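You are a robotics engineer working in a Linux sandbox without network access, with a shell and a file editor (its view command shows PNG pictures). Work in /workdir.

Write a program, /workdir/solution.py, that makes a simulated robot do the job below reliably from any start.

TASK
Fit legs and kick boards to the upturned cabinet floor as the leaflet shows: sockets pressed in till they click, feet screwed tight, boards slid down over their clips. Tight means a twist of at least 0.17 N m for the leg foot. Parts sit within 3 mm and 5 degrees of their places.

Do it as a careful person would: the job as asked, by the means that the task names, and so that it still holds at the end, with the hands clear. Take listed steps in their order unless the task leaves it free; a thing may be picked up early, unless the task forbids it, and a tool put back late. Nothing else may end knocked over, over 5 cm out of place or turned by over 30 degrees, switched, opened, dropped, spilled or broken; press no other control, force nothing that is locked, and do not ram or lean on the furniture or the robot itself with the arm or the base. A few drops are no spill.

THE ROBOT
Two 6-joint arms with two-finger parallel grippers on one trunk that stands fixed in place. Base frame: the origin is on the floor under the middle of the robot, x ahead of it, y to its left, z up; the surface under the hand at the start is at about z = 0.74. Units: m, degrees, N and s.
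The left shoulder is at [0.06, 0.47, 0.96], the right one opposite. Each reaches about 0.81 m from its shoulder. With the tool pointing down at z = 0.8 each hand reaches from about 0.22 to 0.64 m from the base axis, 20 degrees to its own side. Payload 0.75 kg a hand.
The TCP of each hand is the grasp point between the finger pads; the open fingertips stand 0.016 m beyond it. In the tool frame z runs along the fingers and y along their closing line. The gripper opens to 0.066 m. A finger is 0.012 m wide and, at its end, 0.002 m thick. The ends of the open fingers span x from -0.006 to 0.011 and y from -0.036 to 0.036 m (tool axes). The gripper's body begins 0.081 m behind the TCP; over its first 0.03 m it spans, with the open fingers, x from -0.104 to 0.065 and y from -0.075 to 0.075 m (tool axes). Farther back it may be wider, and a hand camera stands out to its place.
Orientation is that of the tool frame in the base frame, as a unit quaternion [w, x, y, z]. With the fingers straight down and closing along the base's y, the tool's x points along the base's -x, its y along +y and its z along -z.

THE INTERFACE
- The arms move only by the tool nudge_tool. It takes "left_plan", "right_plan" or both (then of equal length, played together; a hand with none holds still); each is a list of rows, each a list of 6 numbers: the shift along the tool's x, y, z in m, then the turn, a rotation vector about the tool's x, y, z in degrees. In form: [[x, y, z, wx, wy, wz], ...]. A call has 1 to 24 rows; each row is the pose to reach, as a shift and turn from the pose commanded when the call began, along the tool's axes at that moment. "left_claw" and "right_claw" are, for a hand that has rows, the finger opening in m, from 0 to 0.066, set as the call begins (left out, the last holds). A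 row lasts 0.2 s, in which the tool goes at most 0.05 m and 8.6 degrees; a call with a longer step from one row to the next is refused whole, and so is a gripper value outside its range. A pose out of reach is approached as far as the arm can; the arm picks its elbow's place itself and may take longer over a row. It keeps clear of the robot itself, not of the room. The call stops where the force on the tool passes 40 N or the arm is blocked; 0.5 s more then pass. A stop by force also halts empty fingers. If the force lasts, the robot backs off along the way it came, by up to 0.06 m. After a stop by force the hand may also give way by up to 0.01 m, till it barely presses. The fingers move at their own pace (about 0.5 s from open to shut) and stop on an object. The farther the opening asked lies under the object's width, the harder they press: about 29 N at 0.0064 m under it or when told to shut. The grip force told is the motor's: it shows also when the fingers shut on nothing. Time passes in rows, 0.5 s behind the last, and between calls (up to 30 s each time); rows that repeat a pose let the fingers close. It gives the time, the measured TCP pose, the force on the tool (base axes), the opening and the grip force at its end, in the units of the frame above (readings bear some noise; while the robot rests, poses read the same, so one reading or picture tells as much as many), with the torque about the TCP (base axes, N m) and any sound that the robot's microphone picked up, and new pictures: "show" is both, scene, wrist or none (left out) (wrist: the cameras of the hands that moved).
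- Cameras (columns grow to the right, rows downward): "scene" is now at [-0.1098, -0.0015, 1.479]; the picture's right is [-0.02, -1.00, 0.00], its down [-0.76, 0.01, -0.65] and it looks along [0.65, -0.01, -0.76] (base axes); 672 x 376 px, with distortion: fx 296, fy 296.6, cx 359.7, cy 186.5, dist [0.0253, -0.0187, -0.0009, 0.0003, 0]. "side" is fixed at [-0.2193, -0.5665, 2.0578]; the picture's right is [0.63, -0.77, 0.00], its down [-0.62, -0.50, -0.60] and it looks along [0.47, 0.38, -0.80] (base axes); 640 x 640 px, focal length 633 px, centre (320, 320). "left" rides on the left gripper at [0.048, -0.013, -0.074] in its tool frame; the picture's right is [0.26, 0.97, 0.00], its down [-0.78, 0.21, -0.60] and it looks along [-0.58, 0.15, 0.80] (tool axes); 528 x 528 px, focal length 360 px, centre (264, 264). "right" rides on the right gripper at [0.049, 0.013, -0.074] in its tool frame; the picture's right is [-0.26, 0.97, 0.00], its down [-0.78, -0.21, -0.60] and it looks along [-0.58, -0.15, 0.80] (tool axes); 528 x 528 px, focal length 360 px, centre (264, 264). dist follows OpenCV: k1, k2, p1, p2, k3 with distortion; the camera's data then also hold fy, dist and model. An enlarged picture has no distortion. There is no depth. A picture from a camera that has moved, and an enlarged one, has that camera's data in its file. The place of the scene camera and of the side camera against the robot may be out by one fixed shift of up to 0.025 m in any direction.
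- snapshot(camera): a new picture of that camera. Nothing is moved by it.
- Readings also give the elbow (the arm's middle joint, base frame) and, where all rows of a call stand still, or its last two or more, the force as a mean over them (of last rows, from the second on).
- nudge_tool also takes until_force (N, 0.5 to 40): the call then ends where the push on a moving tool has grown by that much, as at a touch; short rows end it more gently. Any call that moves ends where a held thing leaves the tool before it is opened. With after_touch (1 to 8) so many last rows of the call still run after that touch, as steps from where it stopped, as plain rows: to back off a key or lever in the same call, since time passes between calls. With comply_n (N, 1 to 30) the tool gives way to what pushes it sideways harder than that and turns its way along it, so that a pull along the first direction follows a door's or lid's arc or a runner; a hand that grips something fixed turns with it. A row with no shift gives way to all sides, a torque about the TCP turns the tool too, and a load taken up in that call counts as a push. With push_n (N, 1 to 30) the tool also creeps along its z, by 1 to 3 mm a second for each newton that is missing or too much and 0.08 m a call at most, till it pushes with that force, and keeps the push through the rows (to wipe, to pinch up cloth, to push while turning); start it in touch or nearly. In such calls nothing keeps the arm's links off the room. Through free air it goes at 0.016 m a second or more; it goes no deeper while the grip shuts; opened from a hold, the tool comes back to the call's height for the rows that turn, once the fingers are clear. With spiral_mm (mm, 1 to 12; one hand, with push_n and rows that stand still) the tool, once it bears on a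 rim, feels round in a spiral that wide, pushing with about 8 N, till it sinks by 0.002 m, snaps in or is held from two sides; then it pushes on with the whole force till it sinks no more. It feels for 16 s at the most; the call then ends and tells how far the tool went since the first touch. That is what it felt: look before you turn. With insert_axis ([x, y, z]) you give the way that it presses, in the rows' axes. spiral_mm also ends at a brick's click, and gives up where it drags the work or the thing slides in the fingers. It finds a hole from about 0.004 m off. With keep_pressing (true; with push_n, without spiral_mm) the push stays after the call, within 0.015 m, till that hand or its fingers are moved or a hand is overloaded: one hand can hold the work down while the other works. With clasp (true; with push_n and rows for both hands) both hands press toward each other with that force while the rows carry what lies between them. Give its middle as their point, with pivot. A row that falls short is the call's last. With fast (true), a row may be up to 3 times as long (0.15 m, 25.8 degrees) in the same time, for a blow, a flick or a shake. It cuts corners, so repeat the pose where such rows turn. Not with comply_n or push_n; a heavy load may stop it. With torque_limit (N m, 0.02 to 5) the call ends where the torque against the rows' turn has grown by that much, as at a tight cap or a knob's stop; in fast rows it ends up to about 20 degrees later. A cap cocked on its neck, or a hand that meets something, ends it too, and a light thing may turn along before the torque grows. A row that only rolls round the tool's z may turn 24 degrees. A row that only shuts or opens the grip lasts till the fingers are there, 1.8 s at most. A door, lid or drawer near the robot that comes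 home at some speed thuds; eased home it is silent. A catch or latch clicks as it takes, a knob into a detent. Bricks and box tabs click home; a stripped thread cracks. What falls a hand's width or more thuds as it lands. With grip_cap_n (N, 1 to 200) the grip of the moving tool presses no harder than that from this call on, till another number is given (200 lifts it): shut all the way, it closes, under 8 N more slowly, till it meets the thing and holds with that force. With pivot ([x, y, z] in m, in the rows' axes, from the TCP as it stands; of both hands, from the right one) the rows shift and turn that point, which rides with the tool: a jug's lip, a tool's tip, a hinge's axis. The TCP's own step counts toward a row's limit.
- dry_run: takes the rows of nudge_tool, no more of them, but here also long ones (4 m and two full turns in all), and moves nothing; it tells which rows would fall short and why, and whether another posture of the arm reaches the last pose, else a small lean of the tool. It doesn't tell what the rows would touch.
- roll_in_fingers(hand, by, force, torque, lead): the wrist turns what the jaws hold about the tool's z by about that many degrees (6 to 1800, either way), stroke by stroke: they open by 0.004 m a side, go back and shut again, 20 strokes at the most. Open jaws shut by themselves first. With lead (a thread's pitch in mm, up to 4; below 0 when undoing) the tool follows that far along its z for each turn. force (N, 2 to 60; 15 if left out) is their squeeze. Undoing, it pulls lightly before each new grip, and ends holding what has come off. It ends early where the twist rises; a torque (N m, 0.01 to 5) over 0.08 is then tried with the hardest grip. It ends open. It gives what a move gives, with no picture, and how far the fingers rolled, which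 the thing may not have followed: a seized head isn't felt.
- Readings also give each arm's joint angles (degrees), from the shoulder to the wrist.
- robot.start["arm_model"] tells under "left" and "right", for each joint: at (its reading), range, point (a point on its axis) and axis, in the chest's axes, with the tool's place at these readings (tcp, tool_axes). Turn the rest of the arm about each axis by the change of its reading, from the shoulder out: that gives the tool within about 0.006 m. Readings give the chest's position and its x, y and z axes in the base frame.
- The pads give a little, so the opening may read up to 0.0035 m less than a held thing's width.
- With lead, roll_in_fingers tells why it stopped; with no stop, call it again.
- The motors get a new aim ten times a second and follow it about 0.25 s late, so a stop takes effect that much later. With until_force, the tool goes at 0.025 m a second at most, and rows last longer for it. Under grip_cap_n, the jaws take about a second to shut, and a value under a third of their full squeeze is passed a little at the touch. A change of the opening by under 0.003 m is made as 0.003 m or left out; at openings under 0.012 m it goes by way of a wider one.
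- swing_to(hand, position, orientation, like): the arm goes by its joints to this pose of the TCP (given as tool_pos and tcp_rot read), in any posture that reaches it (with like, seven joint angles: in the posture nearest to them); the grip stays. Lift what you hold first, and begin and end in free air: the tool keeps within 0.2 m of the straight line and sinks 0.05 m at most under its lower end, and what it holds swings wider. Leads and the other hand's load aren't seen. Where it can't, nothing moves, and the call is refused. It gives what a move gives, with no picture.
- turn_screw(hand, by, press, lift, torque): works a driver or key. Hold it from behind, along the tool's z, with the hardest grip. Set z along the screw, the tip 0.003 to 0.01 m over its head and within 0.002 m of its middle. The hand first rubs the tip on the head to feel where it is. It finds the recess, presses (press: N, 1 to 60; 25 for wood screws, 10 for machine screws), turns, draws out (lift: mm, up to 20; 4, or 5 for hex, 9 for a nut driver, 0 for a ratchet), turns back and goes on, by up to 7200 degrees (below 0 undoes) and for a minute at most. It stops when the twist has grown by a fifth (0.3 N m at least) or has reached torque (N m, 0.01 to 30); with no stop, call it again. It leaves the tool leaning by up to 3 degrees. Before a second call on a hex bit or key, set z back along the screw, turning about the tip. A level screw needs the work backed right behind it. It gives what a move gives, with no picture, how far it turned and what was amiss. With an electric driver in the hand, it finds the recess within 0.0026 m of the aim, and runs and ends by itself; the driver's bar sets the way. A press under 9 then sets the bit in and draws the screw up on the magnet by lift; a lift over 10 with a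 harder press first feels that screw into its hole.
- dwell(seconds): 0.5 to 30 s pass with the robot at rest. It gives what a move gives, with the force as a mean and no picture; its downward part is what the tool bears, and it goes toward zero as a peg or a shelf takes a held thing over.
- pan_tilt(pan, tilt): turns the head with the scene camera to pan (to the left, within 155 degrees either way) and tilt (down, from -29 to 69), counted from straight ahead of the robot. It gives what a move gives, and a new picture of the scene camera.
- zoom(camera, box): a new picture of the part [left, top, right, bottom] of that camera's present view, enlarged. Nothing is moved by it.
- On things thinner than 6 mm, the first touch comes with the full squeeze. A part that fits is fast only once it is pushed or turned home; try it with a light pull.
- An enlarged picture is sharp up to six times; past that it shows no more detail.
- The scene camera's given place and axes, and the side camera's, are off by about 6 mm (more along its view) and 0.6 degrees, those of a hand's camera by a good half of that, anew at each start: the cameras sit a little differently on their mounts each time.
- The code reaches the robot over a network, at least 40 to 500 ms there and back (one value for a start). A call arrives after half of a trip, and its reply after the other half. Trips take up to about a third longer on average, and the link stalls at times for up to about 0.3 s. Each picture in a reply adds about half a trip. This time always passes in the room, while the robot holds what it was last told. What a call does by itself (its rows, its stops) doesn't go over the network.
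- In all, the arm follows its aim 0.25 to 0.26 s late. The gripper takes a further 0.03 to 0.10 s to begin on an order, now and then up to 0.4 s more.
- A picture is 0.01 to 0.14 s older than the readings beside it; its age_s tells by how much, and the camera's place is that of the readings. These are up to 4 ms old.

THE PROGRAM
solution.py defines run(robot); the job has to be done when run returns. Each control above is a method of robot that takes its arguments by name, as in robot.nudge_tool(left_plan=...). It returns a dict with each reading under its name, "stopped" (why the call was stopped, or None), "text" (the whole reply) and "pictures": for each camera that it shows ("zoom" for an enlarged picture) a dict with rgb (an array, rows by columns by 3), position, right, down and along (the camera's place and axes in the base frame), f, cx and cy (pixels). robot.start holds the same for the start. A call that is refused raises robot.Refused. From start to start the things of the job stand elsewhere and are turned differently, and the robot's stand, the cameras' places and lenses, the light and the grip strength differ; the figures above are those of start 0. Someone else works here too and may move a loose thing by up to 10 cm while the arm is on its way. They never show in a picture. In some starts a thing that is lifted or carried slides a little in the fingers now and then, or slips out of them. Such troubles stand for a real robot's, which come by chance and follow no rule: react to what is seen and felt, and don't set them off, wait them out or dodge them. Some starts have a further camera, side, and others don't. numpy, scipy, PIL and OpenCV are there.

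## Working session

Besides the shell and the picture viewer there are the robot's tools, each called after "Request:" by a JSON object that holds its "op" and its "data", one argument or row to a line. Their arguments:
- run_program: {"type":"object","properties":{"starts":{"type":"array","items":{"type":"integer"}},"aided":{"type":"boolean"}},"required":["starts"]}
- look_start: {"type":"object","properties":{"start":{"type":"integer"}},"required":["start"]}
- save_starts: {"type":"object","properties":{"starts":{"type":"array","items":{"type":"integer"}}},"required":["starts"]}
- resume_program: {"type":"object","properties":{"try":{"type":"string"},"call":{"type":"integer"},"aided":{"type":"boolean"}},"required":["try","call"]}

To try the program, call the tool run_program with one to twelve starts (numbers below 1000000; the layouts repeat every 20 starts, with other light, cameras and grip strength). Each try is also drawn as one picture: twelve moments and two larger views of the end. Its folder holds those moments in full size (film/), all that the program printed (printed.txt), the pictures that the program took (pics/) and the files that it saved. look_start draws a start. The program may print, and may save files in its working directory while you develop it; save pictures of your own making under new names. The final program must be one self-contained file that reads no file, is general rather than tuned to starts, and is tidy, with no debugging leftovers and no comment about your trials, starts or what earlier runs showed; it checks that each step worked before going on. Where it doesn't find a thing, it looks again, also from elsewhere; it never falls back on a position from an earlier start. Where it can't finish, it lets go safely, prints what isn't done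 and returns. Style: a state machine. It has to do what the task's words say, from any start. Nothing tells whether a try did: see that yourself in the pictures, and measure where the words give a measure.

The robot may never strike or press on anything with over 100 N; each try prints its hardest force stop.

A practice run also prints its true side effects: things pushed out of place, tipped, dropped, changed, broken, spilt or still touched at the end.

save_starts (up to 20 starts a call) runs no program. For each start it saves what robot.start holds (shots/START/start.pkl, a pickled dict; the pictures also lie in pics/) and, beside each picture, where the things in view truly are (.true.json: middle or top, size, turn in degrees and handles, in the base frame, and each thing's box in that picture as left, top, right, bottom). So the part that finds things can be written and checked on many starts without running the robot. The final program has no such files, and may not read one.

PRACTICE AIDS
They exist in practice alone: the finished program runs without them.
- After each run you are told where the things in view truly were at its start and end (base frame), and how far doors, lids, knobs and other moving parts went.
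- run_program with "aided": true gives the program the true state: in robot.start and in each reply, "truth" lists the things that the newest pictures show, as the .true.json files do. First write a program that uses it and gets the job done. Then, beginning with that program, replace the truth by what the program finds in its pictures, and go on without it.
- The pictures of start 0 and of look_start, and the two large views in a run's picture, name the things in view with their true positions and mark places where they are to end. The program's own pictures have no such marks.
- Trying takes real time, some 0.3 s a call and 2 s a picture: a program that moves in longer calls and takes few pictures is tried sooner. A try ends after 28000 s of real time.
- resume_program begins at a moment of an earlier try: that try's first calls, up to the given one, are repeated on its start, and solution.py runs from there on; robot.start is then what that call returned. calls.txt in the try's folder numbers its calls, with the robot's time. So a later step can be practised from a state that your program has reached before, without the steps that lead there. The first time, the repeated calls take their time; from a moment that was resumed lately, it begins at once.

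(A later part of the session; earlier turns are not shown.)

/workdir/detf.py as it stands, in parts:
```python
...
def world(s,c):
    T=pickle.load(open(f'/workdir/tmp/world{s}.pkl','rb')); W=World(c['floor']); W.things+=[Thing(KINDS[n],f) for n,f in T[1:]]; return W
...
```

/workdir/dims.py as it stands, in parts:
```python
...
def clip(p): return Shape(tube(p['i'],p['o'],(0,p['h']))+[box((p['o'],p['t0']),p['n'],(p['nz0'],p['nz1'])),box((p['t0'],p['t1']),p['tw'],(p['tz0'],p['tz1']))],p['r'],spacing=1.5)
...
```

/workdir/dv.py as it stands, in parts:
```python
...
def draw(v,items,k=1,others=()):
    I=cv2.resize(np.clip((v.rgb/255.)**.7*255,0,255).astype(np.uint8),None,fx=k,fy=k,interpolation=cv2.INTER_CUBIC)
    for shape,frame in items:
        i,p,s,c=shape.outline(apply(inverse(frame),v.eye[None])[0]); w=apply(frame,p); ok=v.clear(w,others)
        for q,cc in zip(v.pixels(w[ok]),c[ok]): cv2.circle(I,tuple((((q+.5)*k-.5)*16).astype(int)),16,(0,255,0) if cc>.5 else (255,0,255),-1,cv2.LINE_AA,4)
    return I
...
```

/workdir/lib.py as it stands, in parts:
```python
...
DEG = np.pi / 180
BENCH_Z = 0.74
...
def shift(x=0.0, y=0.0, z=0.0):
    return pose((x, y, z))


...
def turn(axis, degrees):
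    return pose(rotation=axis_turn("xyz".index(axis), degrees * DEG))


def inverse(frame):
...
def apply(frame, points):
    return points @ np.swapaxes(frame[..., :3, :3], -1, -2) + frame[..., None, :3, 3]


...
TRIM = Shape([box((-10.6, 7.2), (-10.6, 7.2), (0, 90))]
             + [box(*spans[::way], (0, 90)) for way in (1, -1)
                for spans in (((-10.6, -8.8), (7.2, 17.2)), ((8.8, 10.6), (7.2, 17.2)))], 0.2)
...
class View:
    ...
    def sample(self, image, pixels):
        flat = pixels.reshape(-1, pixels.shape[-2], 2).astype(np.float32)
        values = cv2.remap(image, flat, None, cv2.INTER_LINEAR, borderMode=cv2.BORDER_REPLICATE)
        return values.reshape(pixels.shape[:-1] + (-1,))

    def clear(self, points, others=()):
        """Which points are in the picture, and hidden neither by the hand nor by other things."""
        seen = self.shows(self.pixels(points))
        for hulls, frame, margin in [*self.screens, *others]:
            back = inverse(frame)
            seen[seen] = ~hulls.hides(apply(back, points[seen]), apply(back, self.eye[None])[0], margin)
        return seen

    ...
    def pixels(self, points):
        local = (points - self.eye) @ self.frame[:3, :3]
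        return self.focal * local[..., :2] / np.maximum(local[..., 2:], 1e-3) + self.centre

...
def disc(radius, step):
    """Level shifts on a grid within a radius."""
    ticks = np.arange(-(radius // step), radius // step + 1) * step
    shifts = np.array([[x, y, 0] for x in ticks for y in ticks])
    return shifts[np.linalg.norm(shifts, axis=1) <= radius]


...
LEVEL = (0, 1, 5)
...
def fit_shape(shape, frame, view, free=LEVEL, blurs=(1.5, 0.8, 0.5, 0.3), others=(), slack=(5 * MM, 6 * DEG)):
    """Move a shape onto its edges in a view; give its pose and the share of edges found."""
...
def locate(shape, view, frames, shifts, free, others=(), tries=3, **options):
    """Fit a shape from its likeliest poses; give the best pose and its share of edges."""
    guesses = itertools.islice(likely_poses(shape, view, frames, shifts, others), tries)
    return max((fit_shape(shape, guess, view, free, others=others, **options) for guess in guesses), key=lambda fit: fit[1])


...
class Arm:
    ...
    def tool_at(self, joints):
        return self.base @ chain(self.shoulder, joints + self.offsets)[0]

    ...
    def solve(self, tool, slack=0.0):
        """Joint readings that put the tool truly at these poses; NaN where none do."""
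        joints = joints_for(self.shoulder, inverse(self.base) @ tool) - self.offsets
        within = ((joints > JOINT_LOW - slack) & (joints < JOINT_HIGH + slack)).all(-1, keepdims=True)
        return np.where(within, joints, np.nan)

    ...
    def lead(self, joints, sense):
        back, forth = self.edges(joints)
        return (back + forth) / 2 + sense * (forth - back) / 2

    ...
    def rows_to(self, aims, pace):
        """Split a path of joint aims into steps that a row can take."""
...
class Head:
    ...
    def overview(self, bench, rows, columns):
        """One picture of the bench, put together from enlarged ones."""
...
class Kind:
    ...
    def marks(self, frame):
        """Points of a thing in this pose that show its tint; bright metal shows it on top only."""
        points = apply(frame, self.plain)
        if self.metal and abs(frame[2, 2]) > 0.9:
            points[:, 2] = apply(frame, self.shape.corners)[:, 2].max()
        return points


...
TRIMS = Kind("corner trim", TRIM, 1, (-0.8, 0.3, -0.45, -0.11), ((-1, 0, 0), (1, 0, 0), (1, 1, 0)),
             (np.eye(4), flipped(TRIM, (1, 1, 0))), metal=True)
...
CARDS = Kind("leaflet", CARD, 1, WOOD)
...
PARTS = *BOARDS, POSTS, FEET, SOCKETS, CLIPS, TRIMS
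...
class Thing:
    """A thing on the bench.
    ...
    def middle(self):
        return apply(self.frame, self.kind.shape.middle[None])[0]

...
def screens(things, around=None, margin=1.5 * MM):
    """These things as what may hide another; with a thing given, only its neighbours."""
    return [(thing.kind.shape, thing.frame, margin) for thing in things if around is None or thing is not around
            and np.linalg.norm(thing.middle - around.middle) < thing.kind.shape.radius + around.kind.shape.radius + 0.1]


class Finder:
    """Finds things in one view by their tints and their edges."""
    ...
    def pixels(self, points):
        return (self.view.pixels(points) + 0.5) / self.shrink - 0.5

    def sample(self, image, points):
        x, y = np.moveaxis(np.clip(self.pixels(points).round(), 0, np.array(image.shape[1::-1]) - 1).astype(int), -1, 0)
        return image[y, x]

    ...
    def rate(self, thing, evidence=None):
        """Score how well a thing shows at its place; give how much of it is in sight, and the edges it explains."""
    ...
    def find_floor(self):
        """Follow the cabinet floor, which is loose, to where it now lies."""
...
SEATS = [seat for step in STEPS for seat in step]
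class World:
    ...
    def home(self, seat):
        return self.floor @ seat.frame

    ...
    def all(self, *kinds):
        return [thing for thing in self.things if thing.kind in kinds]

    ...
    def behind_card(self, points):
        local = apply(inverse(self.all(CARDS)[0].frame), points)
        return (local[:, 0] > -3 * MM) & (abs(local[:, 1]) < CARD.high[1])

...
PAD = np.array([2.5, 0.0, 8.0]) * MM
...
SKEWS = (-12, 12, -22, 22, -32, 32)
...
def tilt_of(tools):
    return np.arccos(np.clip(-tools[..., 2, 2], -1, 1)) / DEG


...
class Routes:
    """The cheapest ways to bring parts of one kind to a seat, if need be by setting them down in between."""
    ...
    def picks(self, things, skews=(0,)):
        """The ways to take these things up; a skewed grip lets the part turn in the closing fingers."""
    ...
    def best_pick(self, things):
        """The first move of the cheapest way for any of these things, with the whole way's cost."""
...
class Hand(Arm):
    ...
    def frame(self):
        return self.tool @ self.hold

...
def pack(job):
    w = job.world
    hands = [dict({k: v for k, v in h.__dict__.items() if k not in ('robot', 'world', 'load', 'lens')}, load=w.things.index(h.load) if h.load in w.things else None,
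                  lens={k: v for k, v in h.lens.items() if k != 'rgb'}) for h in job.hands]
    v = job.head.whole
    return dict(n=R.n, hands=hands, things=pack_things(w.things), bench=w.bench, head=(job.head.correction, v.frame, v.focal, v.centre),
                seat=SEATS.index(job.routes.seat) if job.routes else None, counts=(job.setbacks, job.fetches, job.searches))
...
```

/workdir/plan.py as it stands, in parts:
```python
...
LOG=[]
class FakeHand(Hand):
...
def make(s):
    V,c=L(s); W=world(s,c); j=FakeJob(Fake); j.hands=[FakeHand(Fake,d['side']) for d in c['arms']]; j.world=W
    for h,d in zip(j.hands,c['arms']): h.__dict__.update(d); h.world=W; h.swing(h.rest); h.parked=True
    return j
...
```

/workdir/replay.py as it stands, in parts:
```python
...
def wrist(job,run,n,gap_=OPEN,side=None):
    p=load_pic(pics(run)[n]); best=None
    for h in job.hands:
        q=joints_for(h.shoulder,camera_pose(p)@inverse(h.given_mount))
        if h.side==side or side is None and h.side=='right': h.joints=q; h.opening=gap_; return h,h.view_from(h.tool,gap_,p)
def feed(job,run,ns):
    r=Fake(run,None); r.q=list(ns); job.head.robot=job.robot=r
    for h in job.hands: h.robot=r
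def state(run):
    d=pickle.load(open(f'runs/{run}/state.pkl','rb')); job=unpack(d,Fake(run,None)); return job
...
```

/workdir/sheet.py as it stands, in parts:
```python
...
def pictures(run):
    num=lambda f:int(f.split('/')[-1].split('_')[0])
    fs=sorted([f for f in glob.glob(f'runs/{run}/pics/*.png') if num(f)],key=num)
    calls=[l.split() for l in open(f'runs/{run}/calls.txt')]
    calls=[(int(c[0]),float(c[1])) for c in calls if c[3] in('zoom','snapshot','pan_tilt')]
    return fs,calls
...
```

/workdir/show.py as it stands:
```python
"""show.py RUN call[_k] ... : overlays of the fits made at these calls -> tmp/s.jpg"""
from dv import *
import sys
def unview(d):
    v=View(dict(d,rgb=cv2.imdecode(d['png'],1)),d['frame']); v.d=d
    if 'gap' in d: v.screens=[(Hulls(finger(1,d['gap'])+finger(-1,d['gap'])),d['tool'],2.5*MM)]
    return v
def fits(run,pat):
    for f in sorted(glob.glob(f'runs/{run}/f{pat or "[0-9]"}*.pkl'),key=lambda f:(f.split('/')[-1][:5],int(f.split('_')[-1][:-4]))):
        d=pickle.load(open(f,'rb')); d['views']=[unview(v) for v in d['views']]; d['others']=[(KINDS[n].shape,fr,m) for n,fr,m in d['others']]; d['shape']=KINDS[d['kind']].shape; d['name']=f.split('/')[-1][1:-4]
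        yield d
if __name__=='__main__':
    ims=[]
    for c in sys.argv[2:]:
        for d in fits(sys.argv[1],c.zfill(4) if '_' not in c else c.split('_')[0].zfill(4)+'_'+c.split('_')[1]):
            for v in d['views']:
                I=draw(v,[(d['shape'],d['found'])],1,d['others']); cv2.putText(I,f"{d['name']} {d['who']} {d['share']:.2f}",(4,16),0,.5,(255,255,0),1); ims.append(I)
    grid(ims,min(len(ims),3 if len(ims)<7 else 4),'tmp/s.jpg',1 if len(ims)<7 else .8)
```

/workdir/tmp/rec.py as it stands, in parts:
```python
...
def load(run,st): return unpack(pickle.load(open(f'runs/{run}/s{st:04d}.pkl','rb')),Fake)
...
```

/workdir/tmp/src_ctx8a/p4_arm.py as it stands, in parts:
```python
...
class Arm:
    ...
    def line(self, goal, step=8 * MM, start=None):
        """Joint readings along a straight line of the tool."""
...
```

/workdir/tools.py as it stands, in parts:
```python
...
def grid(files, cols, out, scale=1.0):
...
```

View /workdir/tmp/s.jpg

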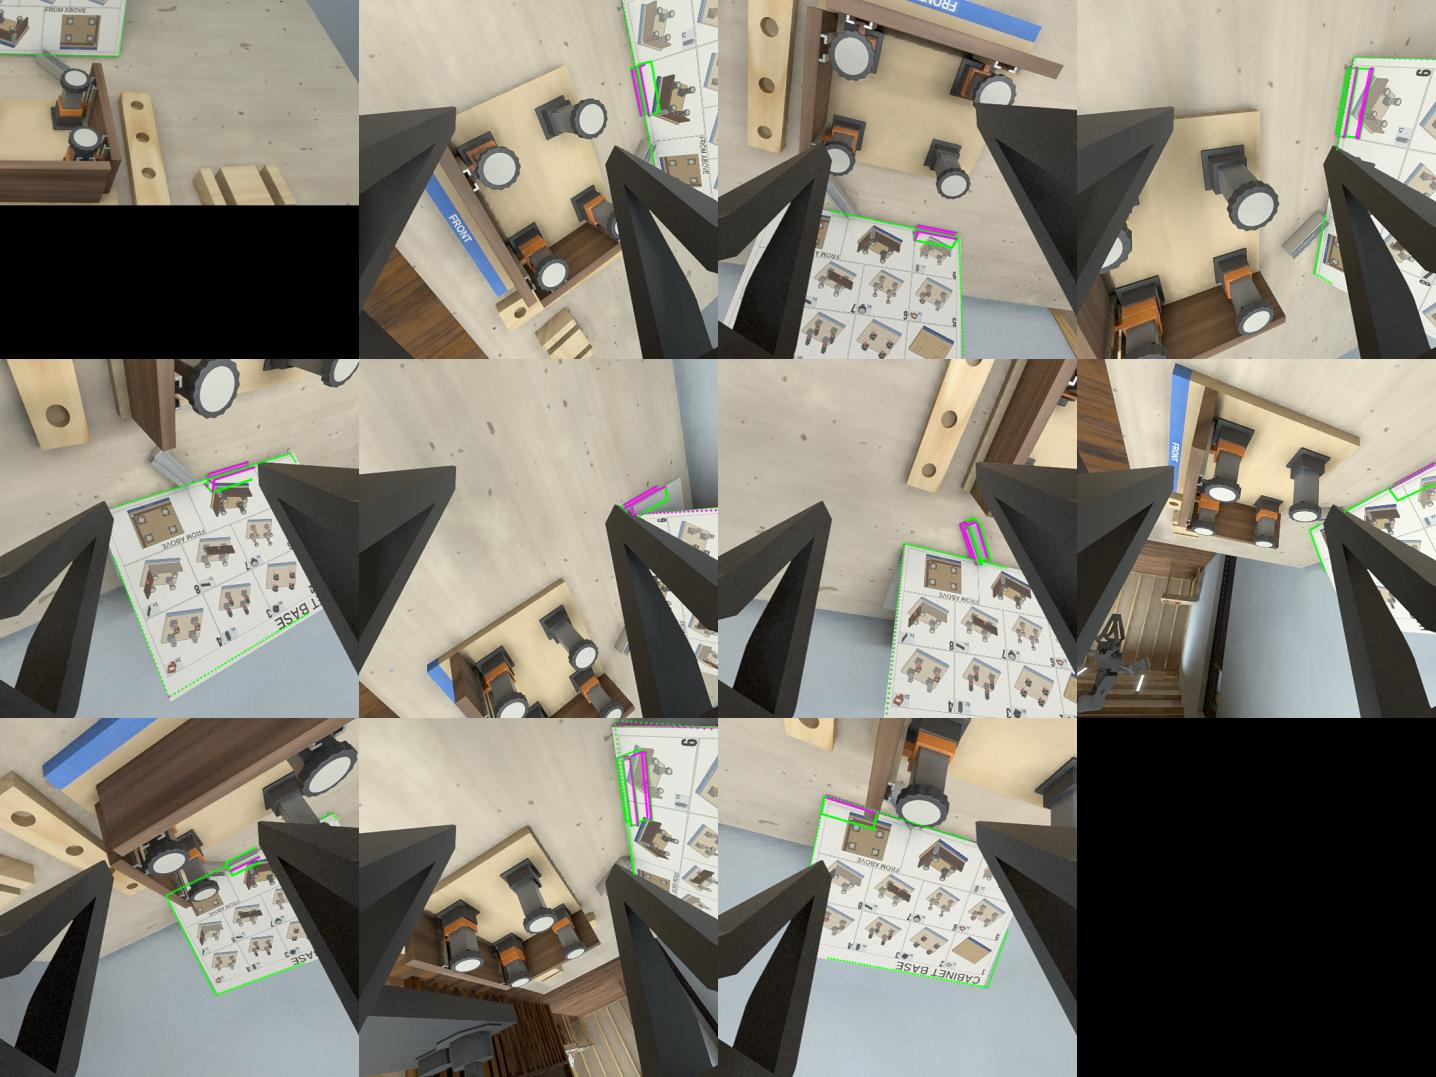

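```bash
cd /workdir && cat > tmp/r92b.py <<'E'
import sys; sys.path.insert(0,'.')
from replay import *
import lib,time
run='035_start92'; job=state(run); w=job.world
w.things=[t for t in w.things if t.kind not in PARTS]
for s in SEATS[:-1]: w.things.append(Thing(s.kind,w.home(s),s,fast=True))
feed(job,run,[1015,1016]); Finder(job.head.overview(w.bench,1,2),w).find_floor()
vs=[wrist(job,run,n,side=s)[1] for n,s in ((1037,'left'),(1042,'right'),(1052,'right'),(1275,'right'))]
feed(job,run,range(1019,1025)); hv=job.head.overview(w.bench,2,3); vs.append(hv)
best=[]
for k,rest in enumerate(TRIMS.rests[1:]):
    for a in range(0,360,5):
        fr=shift(.692,-.186,BENCH_Z)@turn('z',a)@rest
        if abs(fr[:2,2]@[.78,.62])<.98: continue
        fr,sh=locate(TRIM,vs[2],[fr],disc(.012,.0012),LEVEL,screens(w.things))
        shs=[fit_shape(TRIM,fr,v,others=screens(w.things))[1] for v in vs]; best.append((sum(shs),k,a,np.round(shs,2),fr))
best.sort(key=lambda b:-b[0])
for b in best[:5]: print(b[:4],Thing(TRIMS,b[4]).middle*1e3)
t=Thing(TRIMS,best[0][4]); print(t.frame, w.behind_card(t.corners).any(), apply(inverse(w.all(CARDS)[0].frame),t.corners)[:,0].max())
f=Finder(hv,w); print(f.rate(t),t.score)
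w.things.append(t)
r=Routes(w,job.hands,SEATS[-1]); ps=sorted(r.picks([t],(0,*SKEWS)),key=lambda p:p.cost)
for p in ps[:8]: print(round(p.cost,1),p.arm.side,p.width,tilt_of(t.frame@p.approach).round(),(p.arm.solve(t.frame@p.approach)/DEG).round(),apply(p.grip,PAD[None])[0]*1e3)
c,p=r.best_pick([t]); print(c)
pickle.dump(pack(job),open('tmp/w92.pkl','wb'))
grid([cv2.resize(draw(v,[(TRIM,t.frame)]),(528,528)) for v in vs[:4]],4,'tmp/s.jpg',.68)
E
python3 tmp/r92b.py
```

```text
(np.float64(2.6385345589834563), 0, 215, array([0.59, 0.46, 0.47, 0.67, 0.44])) [ 690.58 -187.2   753.9 ]
(np.float64(2.628354936606396), 0, 220, array([0.58, 0.46, 0.47, 0.67, 0.44])) [ 690.59 -187.21  753.9 ]
(np.float64(2.4759948428965437), 1, 220, array([0.6 , 0.35, 0.52, 0.57, 0.44])) [ 694.33 -184.88  753.9 ]
(np.float64(2.471123117667207), 1, 215, array([0.6 , 0.35, 0.52, 0.57, 0.43])) [ 694.33 -184.93  753.9 ]
(np.float64(2.2127656340146875), 1, 225, array([0.41, 0.38, 0.48, 0.55, 0.4 ])) [ 687.14 -192.15  753.9 ]
[[-0.    0.62  0.79  0.65]
 [-0.   -0.79  0.62 -0.21]
 [ 1.    0.    0.    0.75]
 [ 0.    0.    0.    1.  ]] False -0.005823290200894171
(np.float64(0.6720720720720721), np.float64(-191.69999999999996)) 0.0
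5.6 right 0.027800000000000002 40.0 [ 19.  69.  38.  31.  40. -48.] [ 9.6  3.3 60. ]
6.6 right 0.027800000000000002 40.0 [ 19.  69.  38.  31.  40. -48.] [ 9.6  3.3 60. ]
7.7 right 0.027800000000000002 50.0 [24. 67. 47.  7. 15. -7.] [ 9.6  3.3 85. ]
7.9 right 0.027800000000000002 40.0 [ 19.  68.  41.  32.  39. 131.] [ 9.6  3.3 60. ]
8.7 right 0.027800000000000002 50.0 [24. 67. 47.  7. 15. -7.] [ 9.6  3.3 85. ]
8.7 right 0.027800000000000002 40.0 [ 26.  65.  47. -12.  29.  19.] [ 9.6  3.3 60. ]
8.9 right 0.027800000000000002 40.0 [ 19.  68.  41.  32.  39. 131.] [ 9.6  3.3 60. ]
9.4 right 0.027800000000000002 25.0 [25. 67. 36. -4. 51. 12.] [ 9.6  3.3 30. ]
11.198750443204435Traceback (most recent call last):
  File "/workdir/tmp/r92b.py", line 25, in <module>
    pickle.dump(pack(job),open('tmp/w92.pkl','wb'))
                ~~~~^^^^^
  File "/workdir/lib.py", line 2695, in pack
    return dict(n=R.n, hands=hands, things=pack_things(w.things), bench=w.bench, head=(job.head.correction, v.frame, v.focal, v.centre),
                  ^^^
AttributeError: 'NoneType' object has no attribute 'n'
```

```bash
cd /workdir && sed -i 's/^import lib,time/import lib,time; lib.R=type("R",(),dict(n=0))()/' tmp/r92b.py && sed -i '/^r=Routes/,/^c,p=/d' tmp/r92b.py && cat >> tmp/r92b.py <<'E'
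w.things.remove(t)
for v in vs:
    f=Finder(v,w); m=TRIMS.marks(t.frame); m=m[v.clear(m,screens(w.things))]
    if len(m): print(len(m),'bright',np.percentile(f.sample(f.brightness,m),[10,50,90]),'warm',np.percentile(f.sample(f.warmth,m),[10,50,90]), f.rate(t),t.score)
px=hv.pixels(t.middle[None])[0].astype(int); cv2.imwrite('tmp/s2.png',cv2.resize(hv.rgb[px[1]-50:px[1]+50,px[0]-80:px[0]+80,::-1],None,fx=5,fy=5,interpolation=cv2.INTER_CUBIC))
E
python3 tmp/r92b.py | tail -5; cat tmp/drops.py; cat tmp/dtest.py
```

```text
90 bright [-0.48 -0.37 -0.34] warm [-0.03 -0.01  0.  ] (np.float64(0.9621380846325167), np.float64(-219.81650311105875)) 0.0
87 bright [-0.24 -0.19 -0.13] warm [-0.26 -0.23 -0.2 ] (np.float64(0.9371584699453552), np.float64(76.14365424891668)) 0.41419476025924146
90 bright [-0.17 -0.08 -0.  ] warm [-0.27 -0.26 -0.25] (np.float64(1.0), np.float64(103.29316356279638)) 0.4749112241007538
53 bright [-0.42  0.24  0.38] warm [-0.26 -0.25 -0.24] (np.float64(0.5255905511811023), np.float64(50.89822506982221)) 0.4340896659389182
70 bright [-0.4  -0.33 -0.24] warm [-0.19 -0.03 -0.01] (np.float64(0.6720720720720721), np.float64(-191.69999999999996)) 0.0
import sys; sys.path.insert(0,'/workdir')
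from show import *
NAME={'socket':'leg socket','post':'leg post','clip':'kick board clip','foot':'leg foot','corner trim':'corner trim','long board':'long kick board','short board':'short kick board'}
def mkworld(d):
    T=unpack_things(d['things']); W=World(T[0].frame); W.things+=T[1:]; W.bench=d['bench']; return W
def cases():
    for f in sorted(glob.glob('runs/033_start*/d*.pkl'),key=lambda f:(int(f.split('start')[1].split('/')[0]),f)):
        d=pickle.load(open(f,'rb')); d['id']=f.split('start')[1].replace('/d0','-')[:-4]; yield d
def tile(d,v,things,label,centre,h=95,size=250):
    c=v.pixels(np.array([centre]))[0].astype(int)
    I=draw(v,[(t.kind.shape,t.frame) for t in things],2); I=cv2.copyMakeBorder(I,2*h,2*h,2*h,2*h,0)
    c=np.clip(c,0,v.size-1)
    I=cv2.resize(I[2*c[1]:2*c[1]+4*h,2*c[0]:2*c[0]+4*h],(size,size),interpolation=cv2.INTER_AREA)
    cv2.putText(I,label,(2,12),0,.42,(255,255,0),1); return I
if __name__=='__main__':
    ims=[]
    for d in cases():
        v=unview(d['view']); B=mkworld(d['before']); A=mkworld(d['after'])
        new=[t for t in A.things if t.kind.name==d['kind'] and not any(np.allclose(t.frame,b.frame) for b in B.things)]
        ims.append(tile(d,v,new,f"{d['id']} {d['kind'][:5]} "+' '.join(f'{t.score:.2f}' for t in new),new[0].middle if new else [*d['place'][:2],.76],95 if 'board' in d['kind'] or not new else 55))
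    print(len(ims)); grid(ims[:42],7,'tmp/s.jpg',1); grid(ims[42:],7,'tmp/o.jpg',1)
import sys; sys.path.insert(0,'/workdir'); sys.path.insert(0,'/workdir/tmp')
import os; os.environ['OMP_NUM_THREADS']=os.environ['OPENBLAS_NUM_THREADS']='1'
from drops import *
import time, multiprocessing as mp
cv2.setNumThreads(1)
def one(d):
    v=unview(d['view']); W=mkworld(d['before']); W.failures=[1]; old=list(W.things); t0=time.time(); K=KINDS[d['kind']]
    counts={k:k.count for k in PARTS}
    for k in PARTS: k.count=len(W.all(k))+(k is K)
    f=Finder(v,W); f.review(); f.complete()
    for k in PARTS: k.count=counts[k]
    new=[t for t in W.things if t.kind is K and t not in old]
    tr=[np.array(t['centre']) for t in d['truth'] or [] if t['name']==NAME[d['kind']]]
    err=[min([np.linalg.norm(t.middle-c)*1e3 for c in tr],default=-1) for t in new]
    label=f"{d['id']} {d['kind'][:5]} "+' '.join(f'{t.score:.2f} e{e:.0f}' for t,e in zip(new,err))
    return tile(d,v,new,label,new[0].middle if new else [*d['place'][:2],.76],150 if 'board' in d['kind'] else 95 if not new else 60), label+f' {time.time()-t0:.0f}s', (d['id'],pack_things(W.things),[W.things.index(t) for t in new])
HARD='0-083 0-120 0-149 0-187 0-204 0-221 2-083 2-136 2-153 2-210 2-227 3-140 3-161 3-195 5-099 5-155 5-193 5-213 7-118 7-135 7-152 7-187 9-084 9-101 9-138 9-189 11-087 12-084 12-119 12-156 12-217 16-118 18-082 18-137 18-193'.split()
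if __name__=='__main__':
    ids=sys.argv[1:] or HARD
    C=[d for d in cases() if d['id'] in ids or ids==['all']]
    with mp.Pool(min(os.cpu_count(),8)) as p: R=p.map(one,C,1)
    print('; '.join(r[1] for r in R)); grid([r[0] for r in R[:42]],7,'tmp/s.jpg',1)
    if len(R)>42: grid([r[0] for r in R[42:]],7,'tmp/o.jpg',1)
    pickle.dump([r[2] for r in R],open('tmp/dfound.pkl','wb'))
```

View /workdir/tmp/s2.png

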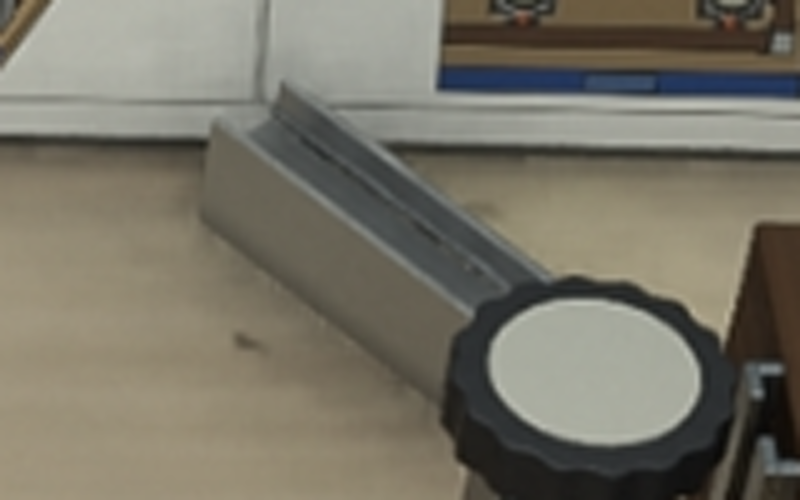

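```bash
cd /workdir && cat plan.py par.sh; cat tmp/ed.py; grep -l "left the tool\|slipped out" runs/03[0-2]*/o.txt runs/02[7-9]*/o.txt | while read f; do echo "$f: $(grep -c '>>> Setback.*\(left the tool\|slipped out\)' $f) $(grep '>>> \(All\|Not\)' $f)"; done
```

```text
"""offline kinematic run of the whole Job with perfect perception"""
from det import *
import lib, traceback
class Fake:
    start=pickle.load(open('/workdir/shots/0/start.pkl','rb'))
    class Refused(Exception): pass
LOG=[]
class FakeHand(Hand):
    pad=0; rows=0; calls=0; rise=0
    def send(s,aims,claw=None,**k):
        rows=s.rows_to(aims,3 if k.get('fast') else 1); FakeHand.rows+=len(rows); FakeHand.calls+=1+len(rows)//24
        s.aim=aims[-1]; q=s.aim-s.lead(s.aim,s.sense); s.joints=s.aim-s.lead(q,s.sense)
        if claw is not None: s.opening=max(min(claw,OPEN),s.pad)
    def follow(s,path,claw=None,extra=0.):
        if len(path)>8 and s.travelling:
            c=np.array([s.joints,*path]); p=np.linspace(c[:-1],c[1:],6).reshape(-1,6); r=s.room(p).min()
            if r<2*MM: LOG.append(f'[room {r*1e3:.0f}]')
        Hand.follow(s,path,claw,extra)
    travelling=False
    def travel(s,*a):
        s.travelling=True
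        try: Hand.travel(s,*a)
        finally: s.travelling=False
    def swing(s,j): s.aim=j+s.lead(j,0); s.joints=j; s.sense=np.zeros(6)
    def sight(s,t): pass
    def take(s,p):
        s.pad=p.width-.6*MM; Hand.take(s,p); s.pad=0
    def measure_load(s): s.load.frame=s.tool@s.hold
    def reseat(s,p): LOG.append(f'reseat-{p.thing.kind.name[:2]}{p.arm.side[0]}{tilt_of(p.thing.frame@p.approach):.0f}c{p.cost:.1f}w{p.width*1e3:.0f}o{p.opening*1e3:.0f}'); Hand.reseat(s,p)
    def check_load(s): pass
    def measure_guide(s,g,m): return np.eye(4)
    def clicked(s): return True
    def yield_to(s,*a,**k): return 0
    def set_down(s,f): LOG.append('down'); Hand.set_down(s,f)
    def gauge(s,t,*a):
        h=s.world.home(t.seat)
        if t.kind is FEET: t.frame=raised(h,max(t.frame[2,3]-h[2,3]-s.rise,0)); s.rise=0
        elif s.tamped: t.frame=h
        s.tamped=False
        return t.frame[2,3]-h[2,3]
    tamped=False
    def tamp(s,t,tool): LOG.append(f'tamp{s.side[0]}{tilt_of(tool):.0f}'); s.tamped=True; Hand.tamp(s,t,tool)
    def turn_wheel(s,tools,sq):
        Hand.turn_wheel(s,tools,sq); s.rise+=len(tools)*5/360*PITCH; return .4 if sq>10 else .1
    def screw(s,f,sw): LOG.append(f'sw{s.side[0]}{len(sw)*5}/{tilt_of(sw[0]):.0f}'); Hand.screw(s,f,sw)
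class FakeJob(Job):
    def check(s):
        s.fumbles=0
        for b in s.world.all(*BOARDS,TRIMS):
            if b.seat and b.fast and b.tries<1+(b.kind is TRIMS): b.askew=True
        s.clear_for(); return s.choose if s.setbacks<8 else None
    def survey(s): return None
    def fetch(s):
        p=s.pick; n=SEATS.index(s.routes.seat)
        if p.cost>4 or n>15 or s.routes.world is not s.world: LOG.append(f'{p.thing.kind.name[:2]}{n}{p.arm.side[0]}{tilt_of(p.thing.frame@p.approach):.0f}c{p.cost:.0f}')
        else: LOG.append(p.arm.side[0])
        return Job.fetch(s)
def said(*a):
    LOG.append('<<'+str(a[0])+'>>')
    if sys.exc_info()[1] is not None and not isinstance(sys.exc_info()[1],Trouble): LOG.append(traceback.format_exc())
lib.print=said; lib.by_bore=lambda f,*a:f
def make(s):
    V,c=L(s); W=world(s,c); j=FakeJob(Fake); j.hands=[FakeHand(Fake,d['side']) for d in c['arms']]; j.world=W
    for h,d in zip(j.hands,c['arms']): h.__dict__.update(d); h.world=W; h.swing(h.rest); h.parked=True
    return j
if __name__=='__main__':
    for s in map(int,sys.argv[1:]):
        LOG.clear(); FakeHand.rows=FakeHand.calls=0; t0=time.time(); j=make(s); j.run(j.choose)
        import resource; print(s,f'{time.time()-t0:.0f}s mem={resource.getrusage(0).ru_maxrss>>10} n={j.fetches} rows={FakeHand.rows} calls={FakeHand.calls}',' '.join(LOG),flush=True)
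#!/bin/bash
# par.sh script.py args... : runs the script on two halves of the args
export OMP_NUM_THREADS=1 OPENBLAS_NUM_THREADS=1
s=$1; shift; a=(); b=(); i=0
for x in "$@"; do if (( i % 2 )); then b+=($x); else a+=($x); fi; i=$((i+1)); done
python3 $s "${a[@]}" > tmp/o1 2>&1 & python3 $s "${b[@]}" > tmp/o2 2>&1; wait; cat tmp/o1 tmp/o2
def sub(path, old, new, count=1):
    s=open(path).read(); assert s.count(old)>=1, (path, old); assert count!=1 or s.count(old)==1,(path,old,s.count(old)); open(path,'w').write(s.replace(old,new))
p1,p2,p3,p4,p5,p6,p7,p8,p9=[f'/workdir/src/{n}.py' for n in ('p1_base','p2_shapes','p3_vision','p4_arm','p5_calib','p6_things','p7_plan','p8_skills','p9_job')]
dev='/workdir/dev_rec.py'
runs/030_start39/o.txt: 0 [1030] >>> All parts are fitted.
runs/030_start54/o.txt: 2 [1162] >>> All parts are fitted.
runs/031_start24/o.txt: 0 [1061] >>> All parts are fitted.
runs/031_start28/o.txt: 1 [1127] >>> Not done: 1 x corner trim
runs/031_start35/o.txt: 0 [1112] >>> All parts are fitted.
runs/031_start38/o.txt: 0 [1227] >>> All parts are fitted.
runs/031_start40/o.txt: 0 [1084] >>> Not done: 1 x corner trim
runs/031_start43/o.txt: 0 [1128] >>> All parts are fitted.
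runs/031_start45/o.txt: 0 [920] >>> Not done: 1 x corner trim
runs/032_start58/o.txt: 2 [1292] >>> Not done: 1 x short board, 1 x corner trim
runs/032_start60/o.txt: 1 [888] >>> Not done: 1 x foot, 1 x long board, 1 x short board, 1 x corner trim
runs/032_start63/o.txt: 1 [1284] >>> All parts are fitted.
runs/027_start1/o.txt: 1 
runs/027_start6/o.txt: 3 [1361] >>> Not done: 4 x foot, 1 x long board, 1 x short board, 1 x corner trim
runs/028_start33/o.txt: 0 [1310] >>> Not done: 1 x corner trim
runs/028_start36/o.txt: 0 [1107] >>> Not done: 1 x corner trim
runs/029_start23/o.txt: 2 [4606] >>> Not done: 1 x corner trim
runs/029_start41/o.txt: 2 [2112] >>> Not done: 1 x long board, 1 x short board, 1 x corner trim
```

```bash
cd /workdir && cat > tmp/carry.py <<'E'
import sys; sys.path.insert(0,'/workdir')
from plan import *
T=[]; real=FakeHand.send
def send(s,aims,claw=None,**k):
    if s.load and s.travelling:
        rows=s.rows_to(aims,1); fr=s.tool_at(rows-np.array([s.lead(r,0) for r in rows]))@s.hold
        T.append((s.load.kind.name,s.side,apply(fr,s.load.kind.shape.middle[None])[:,0]))
    real(s,aims,claw,**k)
FakeHand.send=send
for s in map(int,sys.argv[1:]):
    T.clear(); LOG.clear(); t0=time.time(); j=make(s); j.run(j.choose); pickle.dump((T,j.world.bench,j.world.floor),open(f'tmp/carry{s}.pkl','wb'))
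    P=np.concatenate([t[2] for t in T]); e=P[:,0]-j.world.bench[0,0]
    print(s,f'{time.time()-t0:.0f}s n={j.fetches} rows {len(P)} off {np.mean(e<0):.2f} <5cm {np.mean(e<.05):.2f} <10cm {np.mean(e<.1):.2f} z',np.percentile(P[:,2],[10,50,90]),' '.join(LOG),flush=True)
E
time ./par.sh tmp/carry.py 17 12; for r in 030_start54 031_start28 032_start58 032_start60 032_start63; do echo $r; grep -B4 -A7 '>>> Setback.*\(left the tool\|slipped out\)' runs/$r/o.txt | grep '==\|>>>\|NEW\|set down\|entry' | cut -c1-170; done
```

```text
17 101s n=24 rows 811 off 0.07 <5cm 0.19 <10cm 0.33 z [0.84 0.89 1.03] l l down r l l down r r r l l down r l r l down r l down r r swr110/40 r swr335/0 r swr335/0 r swr335/0 lo16r15c0 reseat-lor0c1.0w16o24 sh17r5c0 reseat-shr0c1.0w16o24 co18r10c0 tampr0 reseat-cor5c10.0w21o29 <<All parts are fitted.>>
12 168s n=26 rows 818 off 0.07 <5cm 0.19 <10cm 0.29 z [0.84 0.89 1.01] r r l l down r l l down r l l down r l l down r l down r l down r r swr105/40 r swr335/0 r swr335/0 r swr335/0 lo16r0c0 reseat-lor0c1.0w16o24 sh17r5c0 reseat-shr0c1.0w16o24 co18r20c0 down co18r15c0 tampr0 reseat-cor5c10.0w21o29 <<All parts are fitted.>>
030_start54
[461]   set down at [ 356. -102.  758.]
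[465] >>> Setback: the left arm was stopped in row 1 (left hand): the held thing left the tool; the commanded pose is now the measured one.
[478]   NEW [('clip', 358, -110, 0.78, 'up')] missing []
[478] == clip #9 right at [ 358. -110.  765.] tilt 5 cost 0.4 t=1280 real=1200/1002 mem=371
[1057] >>> Setback: the right arm was stopped in row 10 (right hand): the held thing left the tool; the commanded pose is now the measured one.
[1069]   NEW [('short ', 278, -11, 0.74, 'up')] missing []
[1069] == inspect t=2889 real=2954/2643 mem=373
031_start28
[165] >>> Setback: the left arm was stopped in row 17 (left hand): the held thing left the tool; the commanded pose is now the measured one.
[178]   NEW [('socket', 486, 107, 0.83, 'up')] missing []
[178] == inspect t=346 real=415/232 mem=280
[186] == socket #2 left at [486. 107. 778.] tilt 0 cost 0.0 t=362 real=426/241 mem=280
032_start58
[501] >>> Setback: the right arm was stopped in row 12 (right hand): the held thing left the tool; the commanded pose is now the measured one.
[513]   NEW [('post', 375, -14, 0.72, 'LYING')] missing []
[513] == inspect t=1147 real=1222/965 mem=280
[521] == post #5 right at [375. -14. 773.] tilt 25 cost 0.5 t=1164 real=1232/974 mem=280
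[1219] >>> Setback: the right arm was stopped in row 13 (right hand): the held thing left the tool; the commanded pose is now the measured one.
[1232]   NEW [('short ', 524, -343, 0.34, 'LYING')] missing []
[1232] == inspect t=2718 real=3144/2711 mem=286
032_start60
[604] >>> Setback: the right arm was stopped in row 1 (right hand): the held thing left the tool; the commanded pose is now the measured one.
[616]   NEW [] missing ['foot']
[618] == inspect t=1420 real=1415/1071 mem=281
032_start63
[1051] >>> Setback: the right arm was stopped in row 8 (right hand): the held thing left the tool; the commanded pose is now the measured one.
[1063]   NEW [('long b', 493, -456, 0.65, 'up'), ('rack', 502, -497, 0.29, 'up')] missing []
[1063] == long board #16 right at [ 493. -456.  793.] tilt 20 cost 0.5 t=2592 real=2996/2529 mem=285
[1065] == long board #16 right at [ 491. -457.  785.] tilt 20 cost 0.5 t=2613 real=3009/2541 mem=285
real	2m48.894s
user	4m15.623s
sys	0m12.896s
```

```bash
cd /workdir && cat > tmp/cplot.py <<'E'
import pickle,sys,cv2,numpy as np
ims=[]
for s in sys.argv[1:]:
    T,b,fl=pickle.load(open(f'tmp/carry{s}.pkl','rb')); I=np.full((400,800,3),255,np.uint8)
    px=lambda p:(int(400-p[1]*560),int(400-(p[0]-.1)*560))
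    cv2.rectangle(I,px(b[0]),px(b[1]),(0,0,0),1); cv2.rectangle(I,px(fl[:2,3]+[-.155,-.15]),px(fl[:2,3]+[.115,.15]),(0,150,200),1)
    for n,side,P in T:
        for a,c in zip(P,P[1:]):
            h=np.clip((a[2]-.8)/.25,0,1); cv2.line(I,px(a),px(c),(int(255*(1-h)),120*(side=='left'),int(255*h)),1,cv2.LINE_AA)
        cv2.circle(I,px(P[0]),3,(0,160,0),-1); cv2.putText(I,n[:2],px(P[0]),0,.35,(0,0,0),1)
    ims.append(I)
cv2.imwrite('tmp/s.png',np.vstack(ims))
E
python3 tmp/cplot.py 17 12
```

```text
(no output)
```

View /workdir/tmp/s.png

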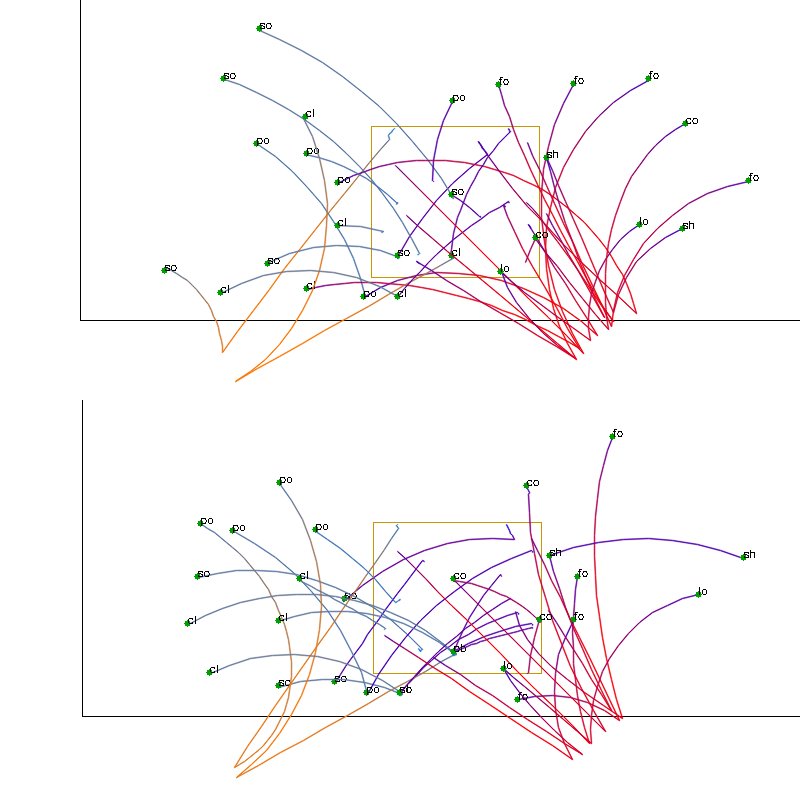

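```bash
cd /workdir; export OMP_NUM_THREADS=1 OPENBLAS_NUM_THREADS=1; python3 replay.py 035_start93 >/dev/null 2>&1; python3 - <<'E'
from sheet import *
import json
for run,k in (('035_start93',60),('035_start95',40),('035_start89',30),('035_start86',30)):
    fs,calls=pictures(run); s=''
    for f,(n,t) in list(zip(fs,calls))[-k:]:
        j=json.load(open(f[:-3]+'json')); p=np.round(np.array(j['position'])*1000).astype(int).tolist()
        s+=f"{n}:{'H' if p[2]>1400 else p} "
    print(run,s)
E
```

```text
035_start93 998:H 999:H 1000:H 1001:H 1003:[356, -220, 976] 1013:[350, -219, 960] 1016:H 1017:H 1018:H 1019:H 1020:H 1022:[331, -168, 979] 1036:[334, -174, 963] 1039:H 1040:H 1041:H 1042:H 1043:H 1045:[357, -221, 976] 1053:[353, -220, 960] 1056:H 1057:H 1058:H 1059:H 1060:H 1062:[357, -223, 976] 1069:[351, -218, 960] 1072:H 1073:H 1074:H 1075:H 1076:H 1078:[332, -168, 978] 1091:[334, -172, 963] 1094:H 1095:H 1096:H 1097:H 1098:H 1100:[355, -220, 975] 1110:[350, -220, 961] 1113:H 1114:H 1115:H 1116:H 1117:H 1119:[331, -170, 978] 1127:[334, -174, 964] 1130:H 1131:H 1132:H 1133:H 1134:H 1136:[358, -223, 974] 1150:[352, -218, 962] 1153:H 1154:H 1155:H 1156:H 1157:H 
035_start95 1104:H 1105:H 1106:H 1107:H 1108:H 1110:[328, -210, 972] 1119:[330, -208, 958] 1122:H 1123:H 1124:H 1125:H 1126:H 1128:[348, -256, 974] 1135:[346, -256, 960] 1138:H 1139:H 1140:H 1141:H 1142:H 1144:[348, -258, 974] 1158:[345, -257, 959] 1161:H 1162:H 1163:H 1164:H 1165:H 1167:[348, -258, 976] 1180:[345, -255, 959] 1183:H 1184:H 1185:H 1186:H 1187:H 1189:[328, -208, 972] 1197:[330, -208, 957] 1200:H 1201:H 1202:H 1203:H 1204:H 
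035_start89 895:[443, -211, 981] 896:[443, -211, 981] 902:[521, -154, 963] 904:[521, -153, 950] 913:[523, -154, 948] 917:H 918:H 919:H 920:H 922:[510, -301, 942] 927:[518, -300, 934] 930:[288, -136, 1020] 931:[288, -136, 1020] 933:[289, -163, 1018] 934:[289, -163, 1018] 938:[346, -84, 1009] 946:[305, -121, 980] 955:[307, -118, 964] 958:H 959:H 960:H 961:H 962:H 964:[358, -171, 974] 974:[351, -166, 961] 977:H 978:H 979:H 980:H 981:H 
035_start86 1032:H 1033:H 1035:[542, -298, 936] 1042:[553, -297, 930] 1045:[311, -160, 1011] 1046:[311, -160, 1011] 1048:[402, -164, 1010] 1049:[402, -164, 1010] 1054:[394, -111, 1010] 1061:[358, -148, 971] 1073:[358, -142, 958] 1076:H 1077:H 1078:H 1079:H 1080:H 1082:[331, -62, 979] 1091:[335, -72, 964] 1095:H 1096:H 1097:H 1098:H 1099:H 1101:[354, -118, 977] 1111:[356, -117, 962] 1115:H 1116:H 1117:H 1118:H 1119:H 
```

```bash
cd /workdir && python3 sheet.py 035_start93 1003,1013,1022,1036,1045,1053,1078,1091,1119,1127,1136,1150, 4
```

```text
311 311
```

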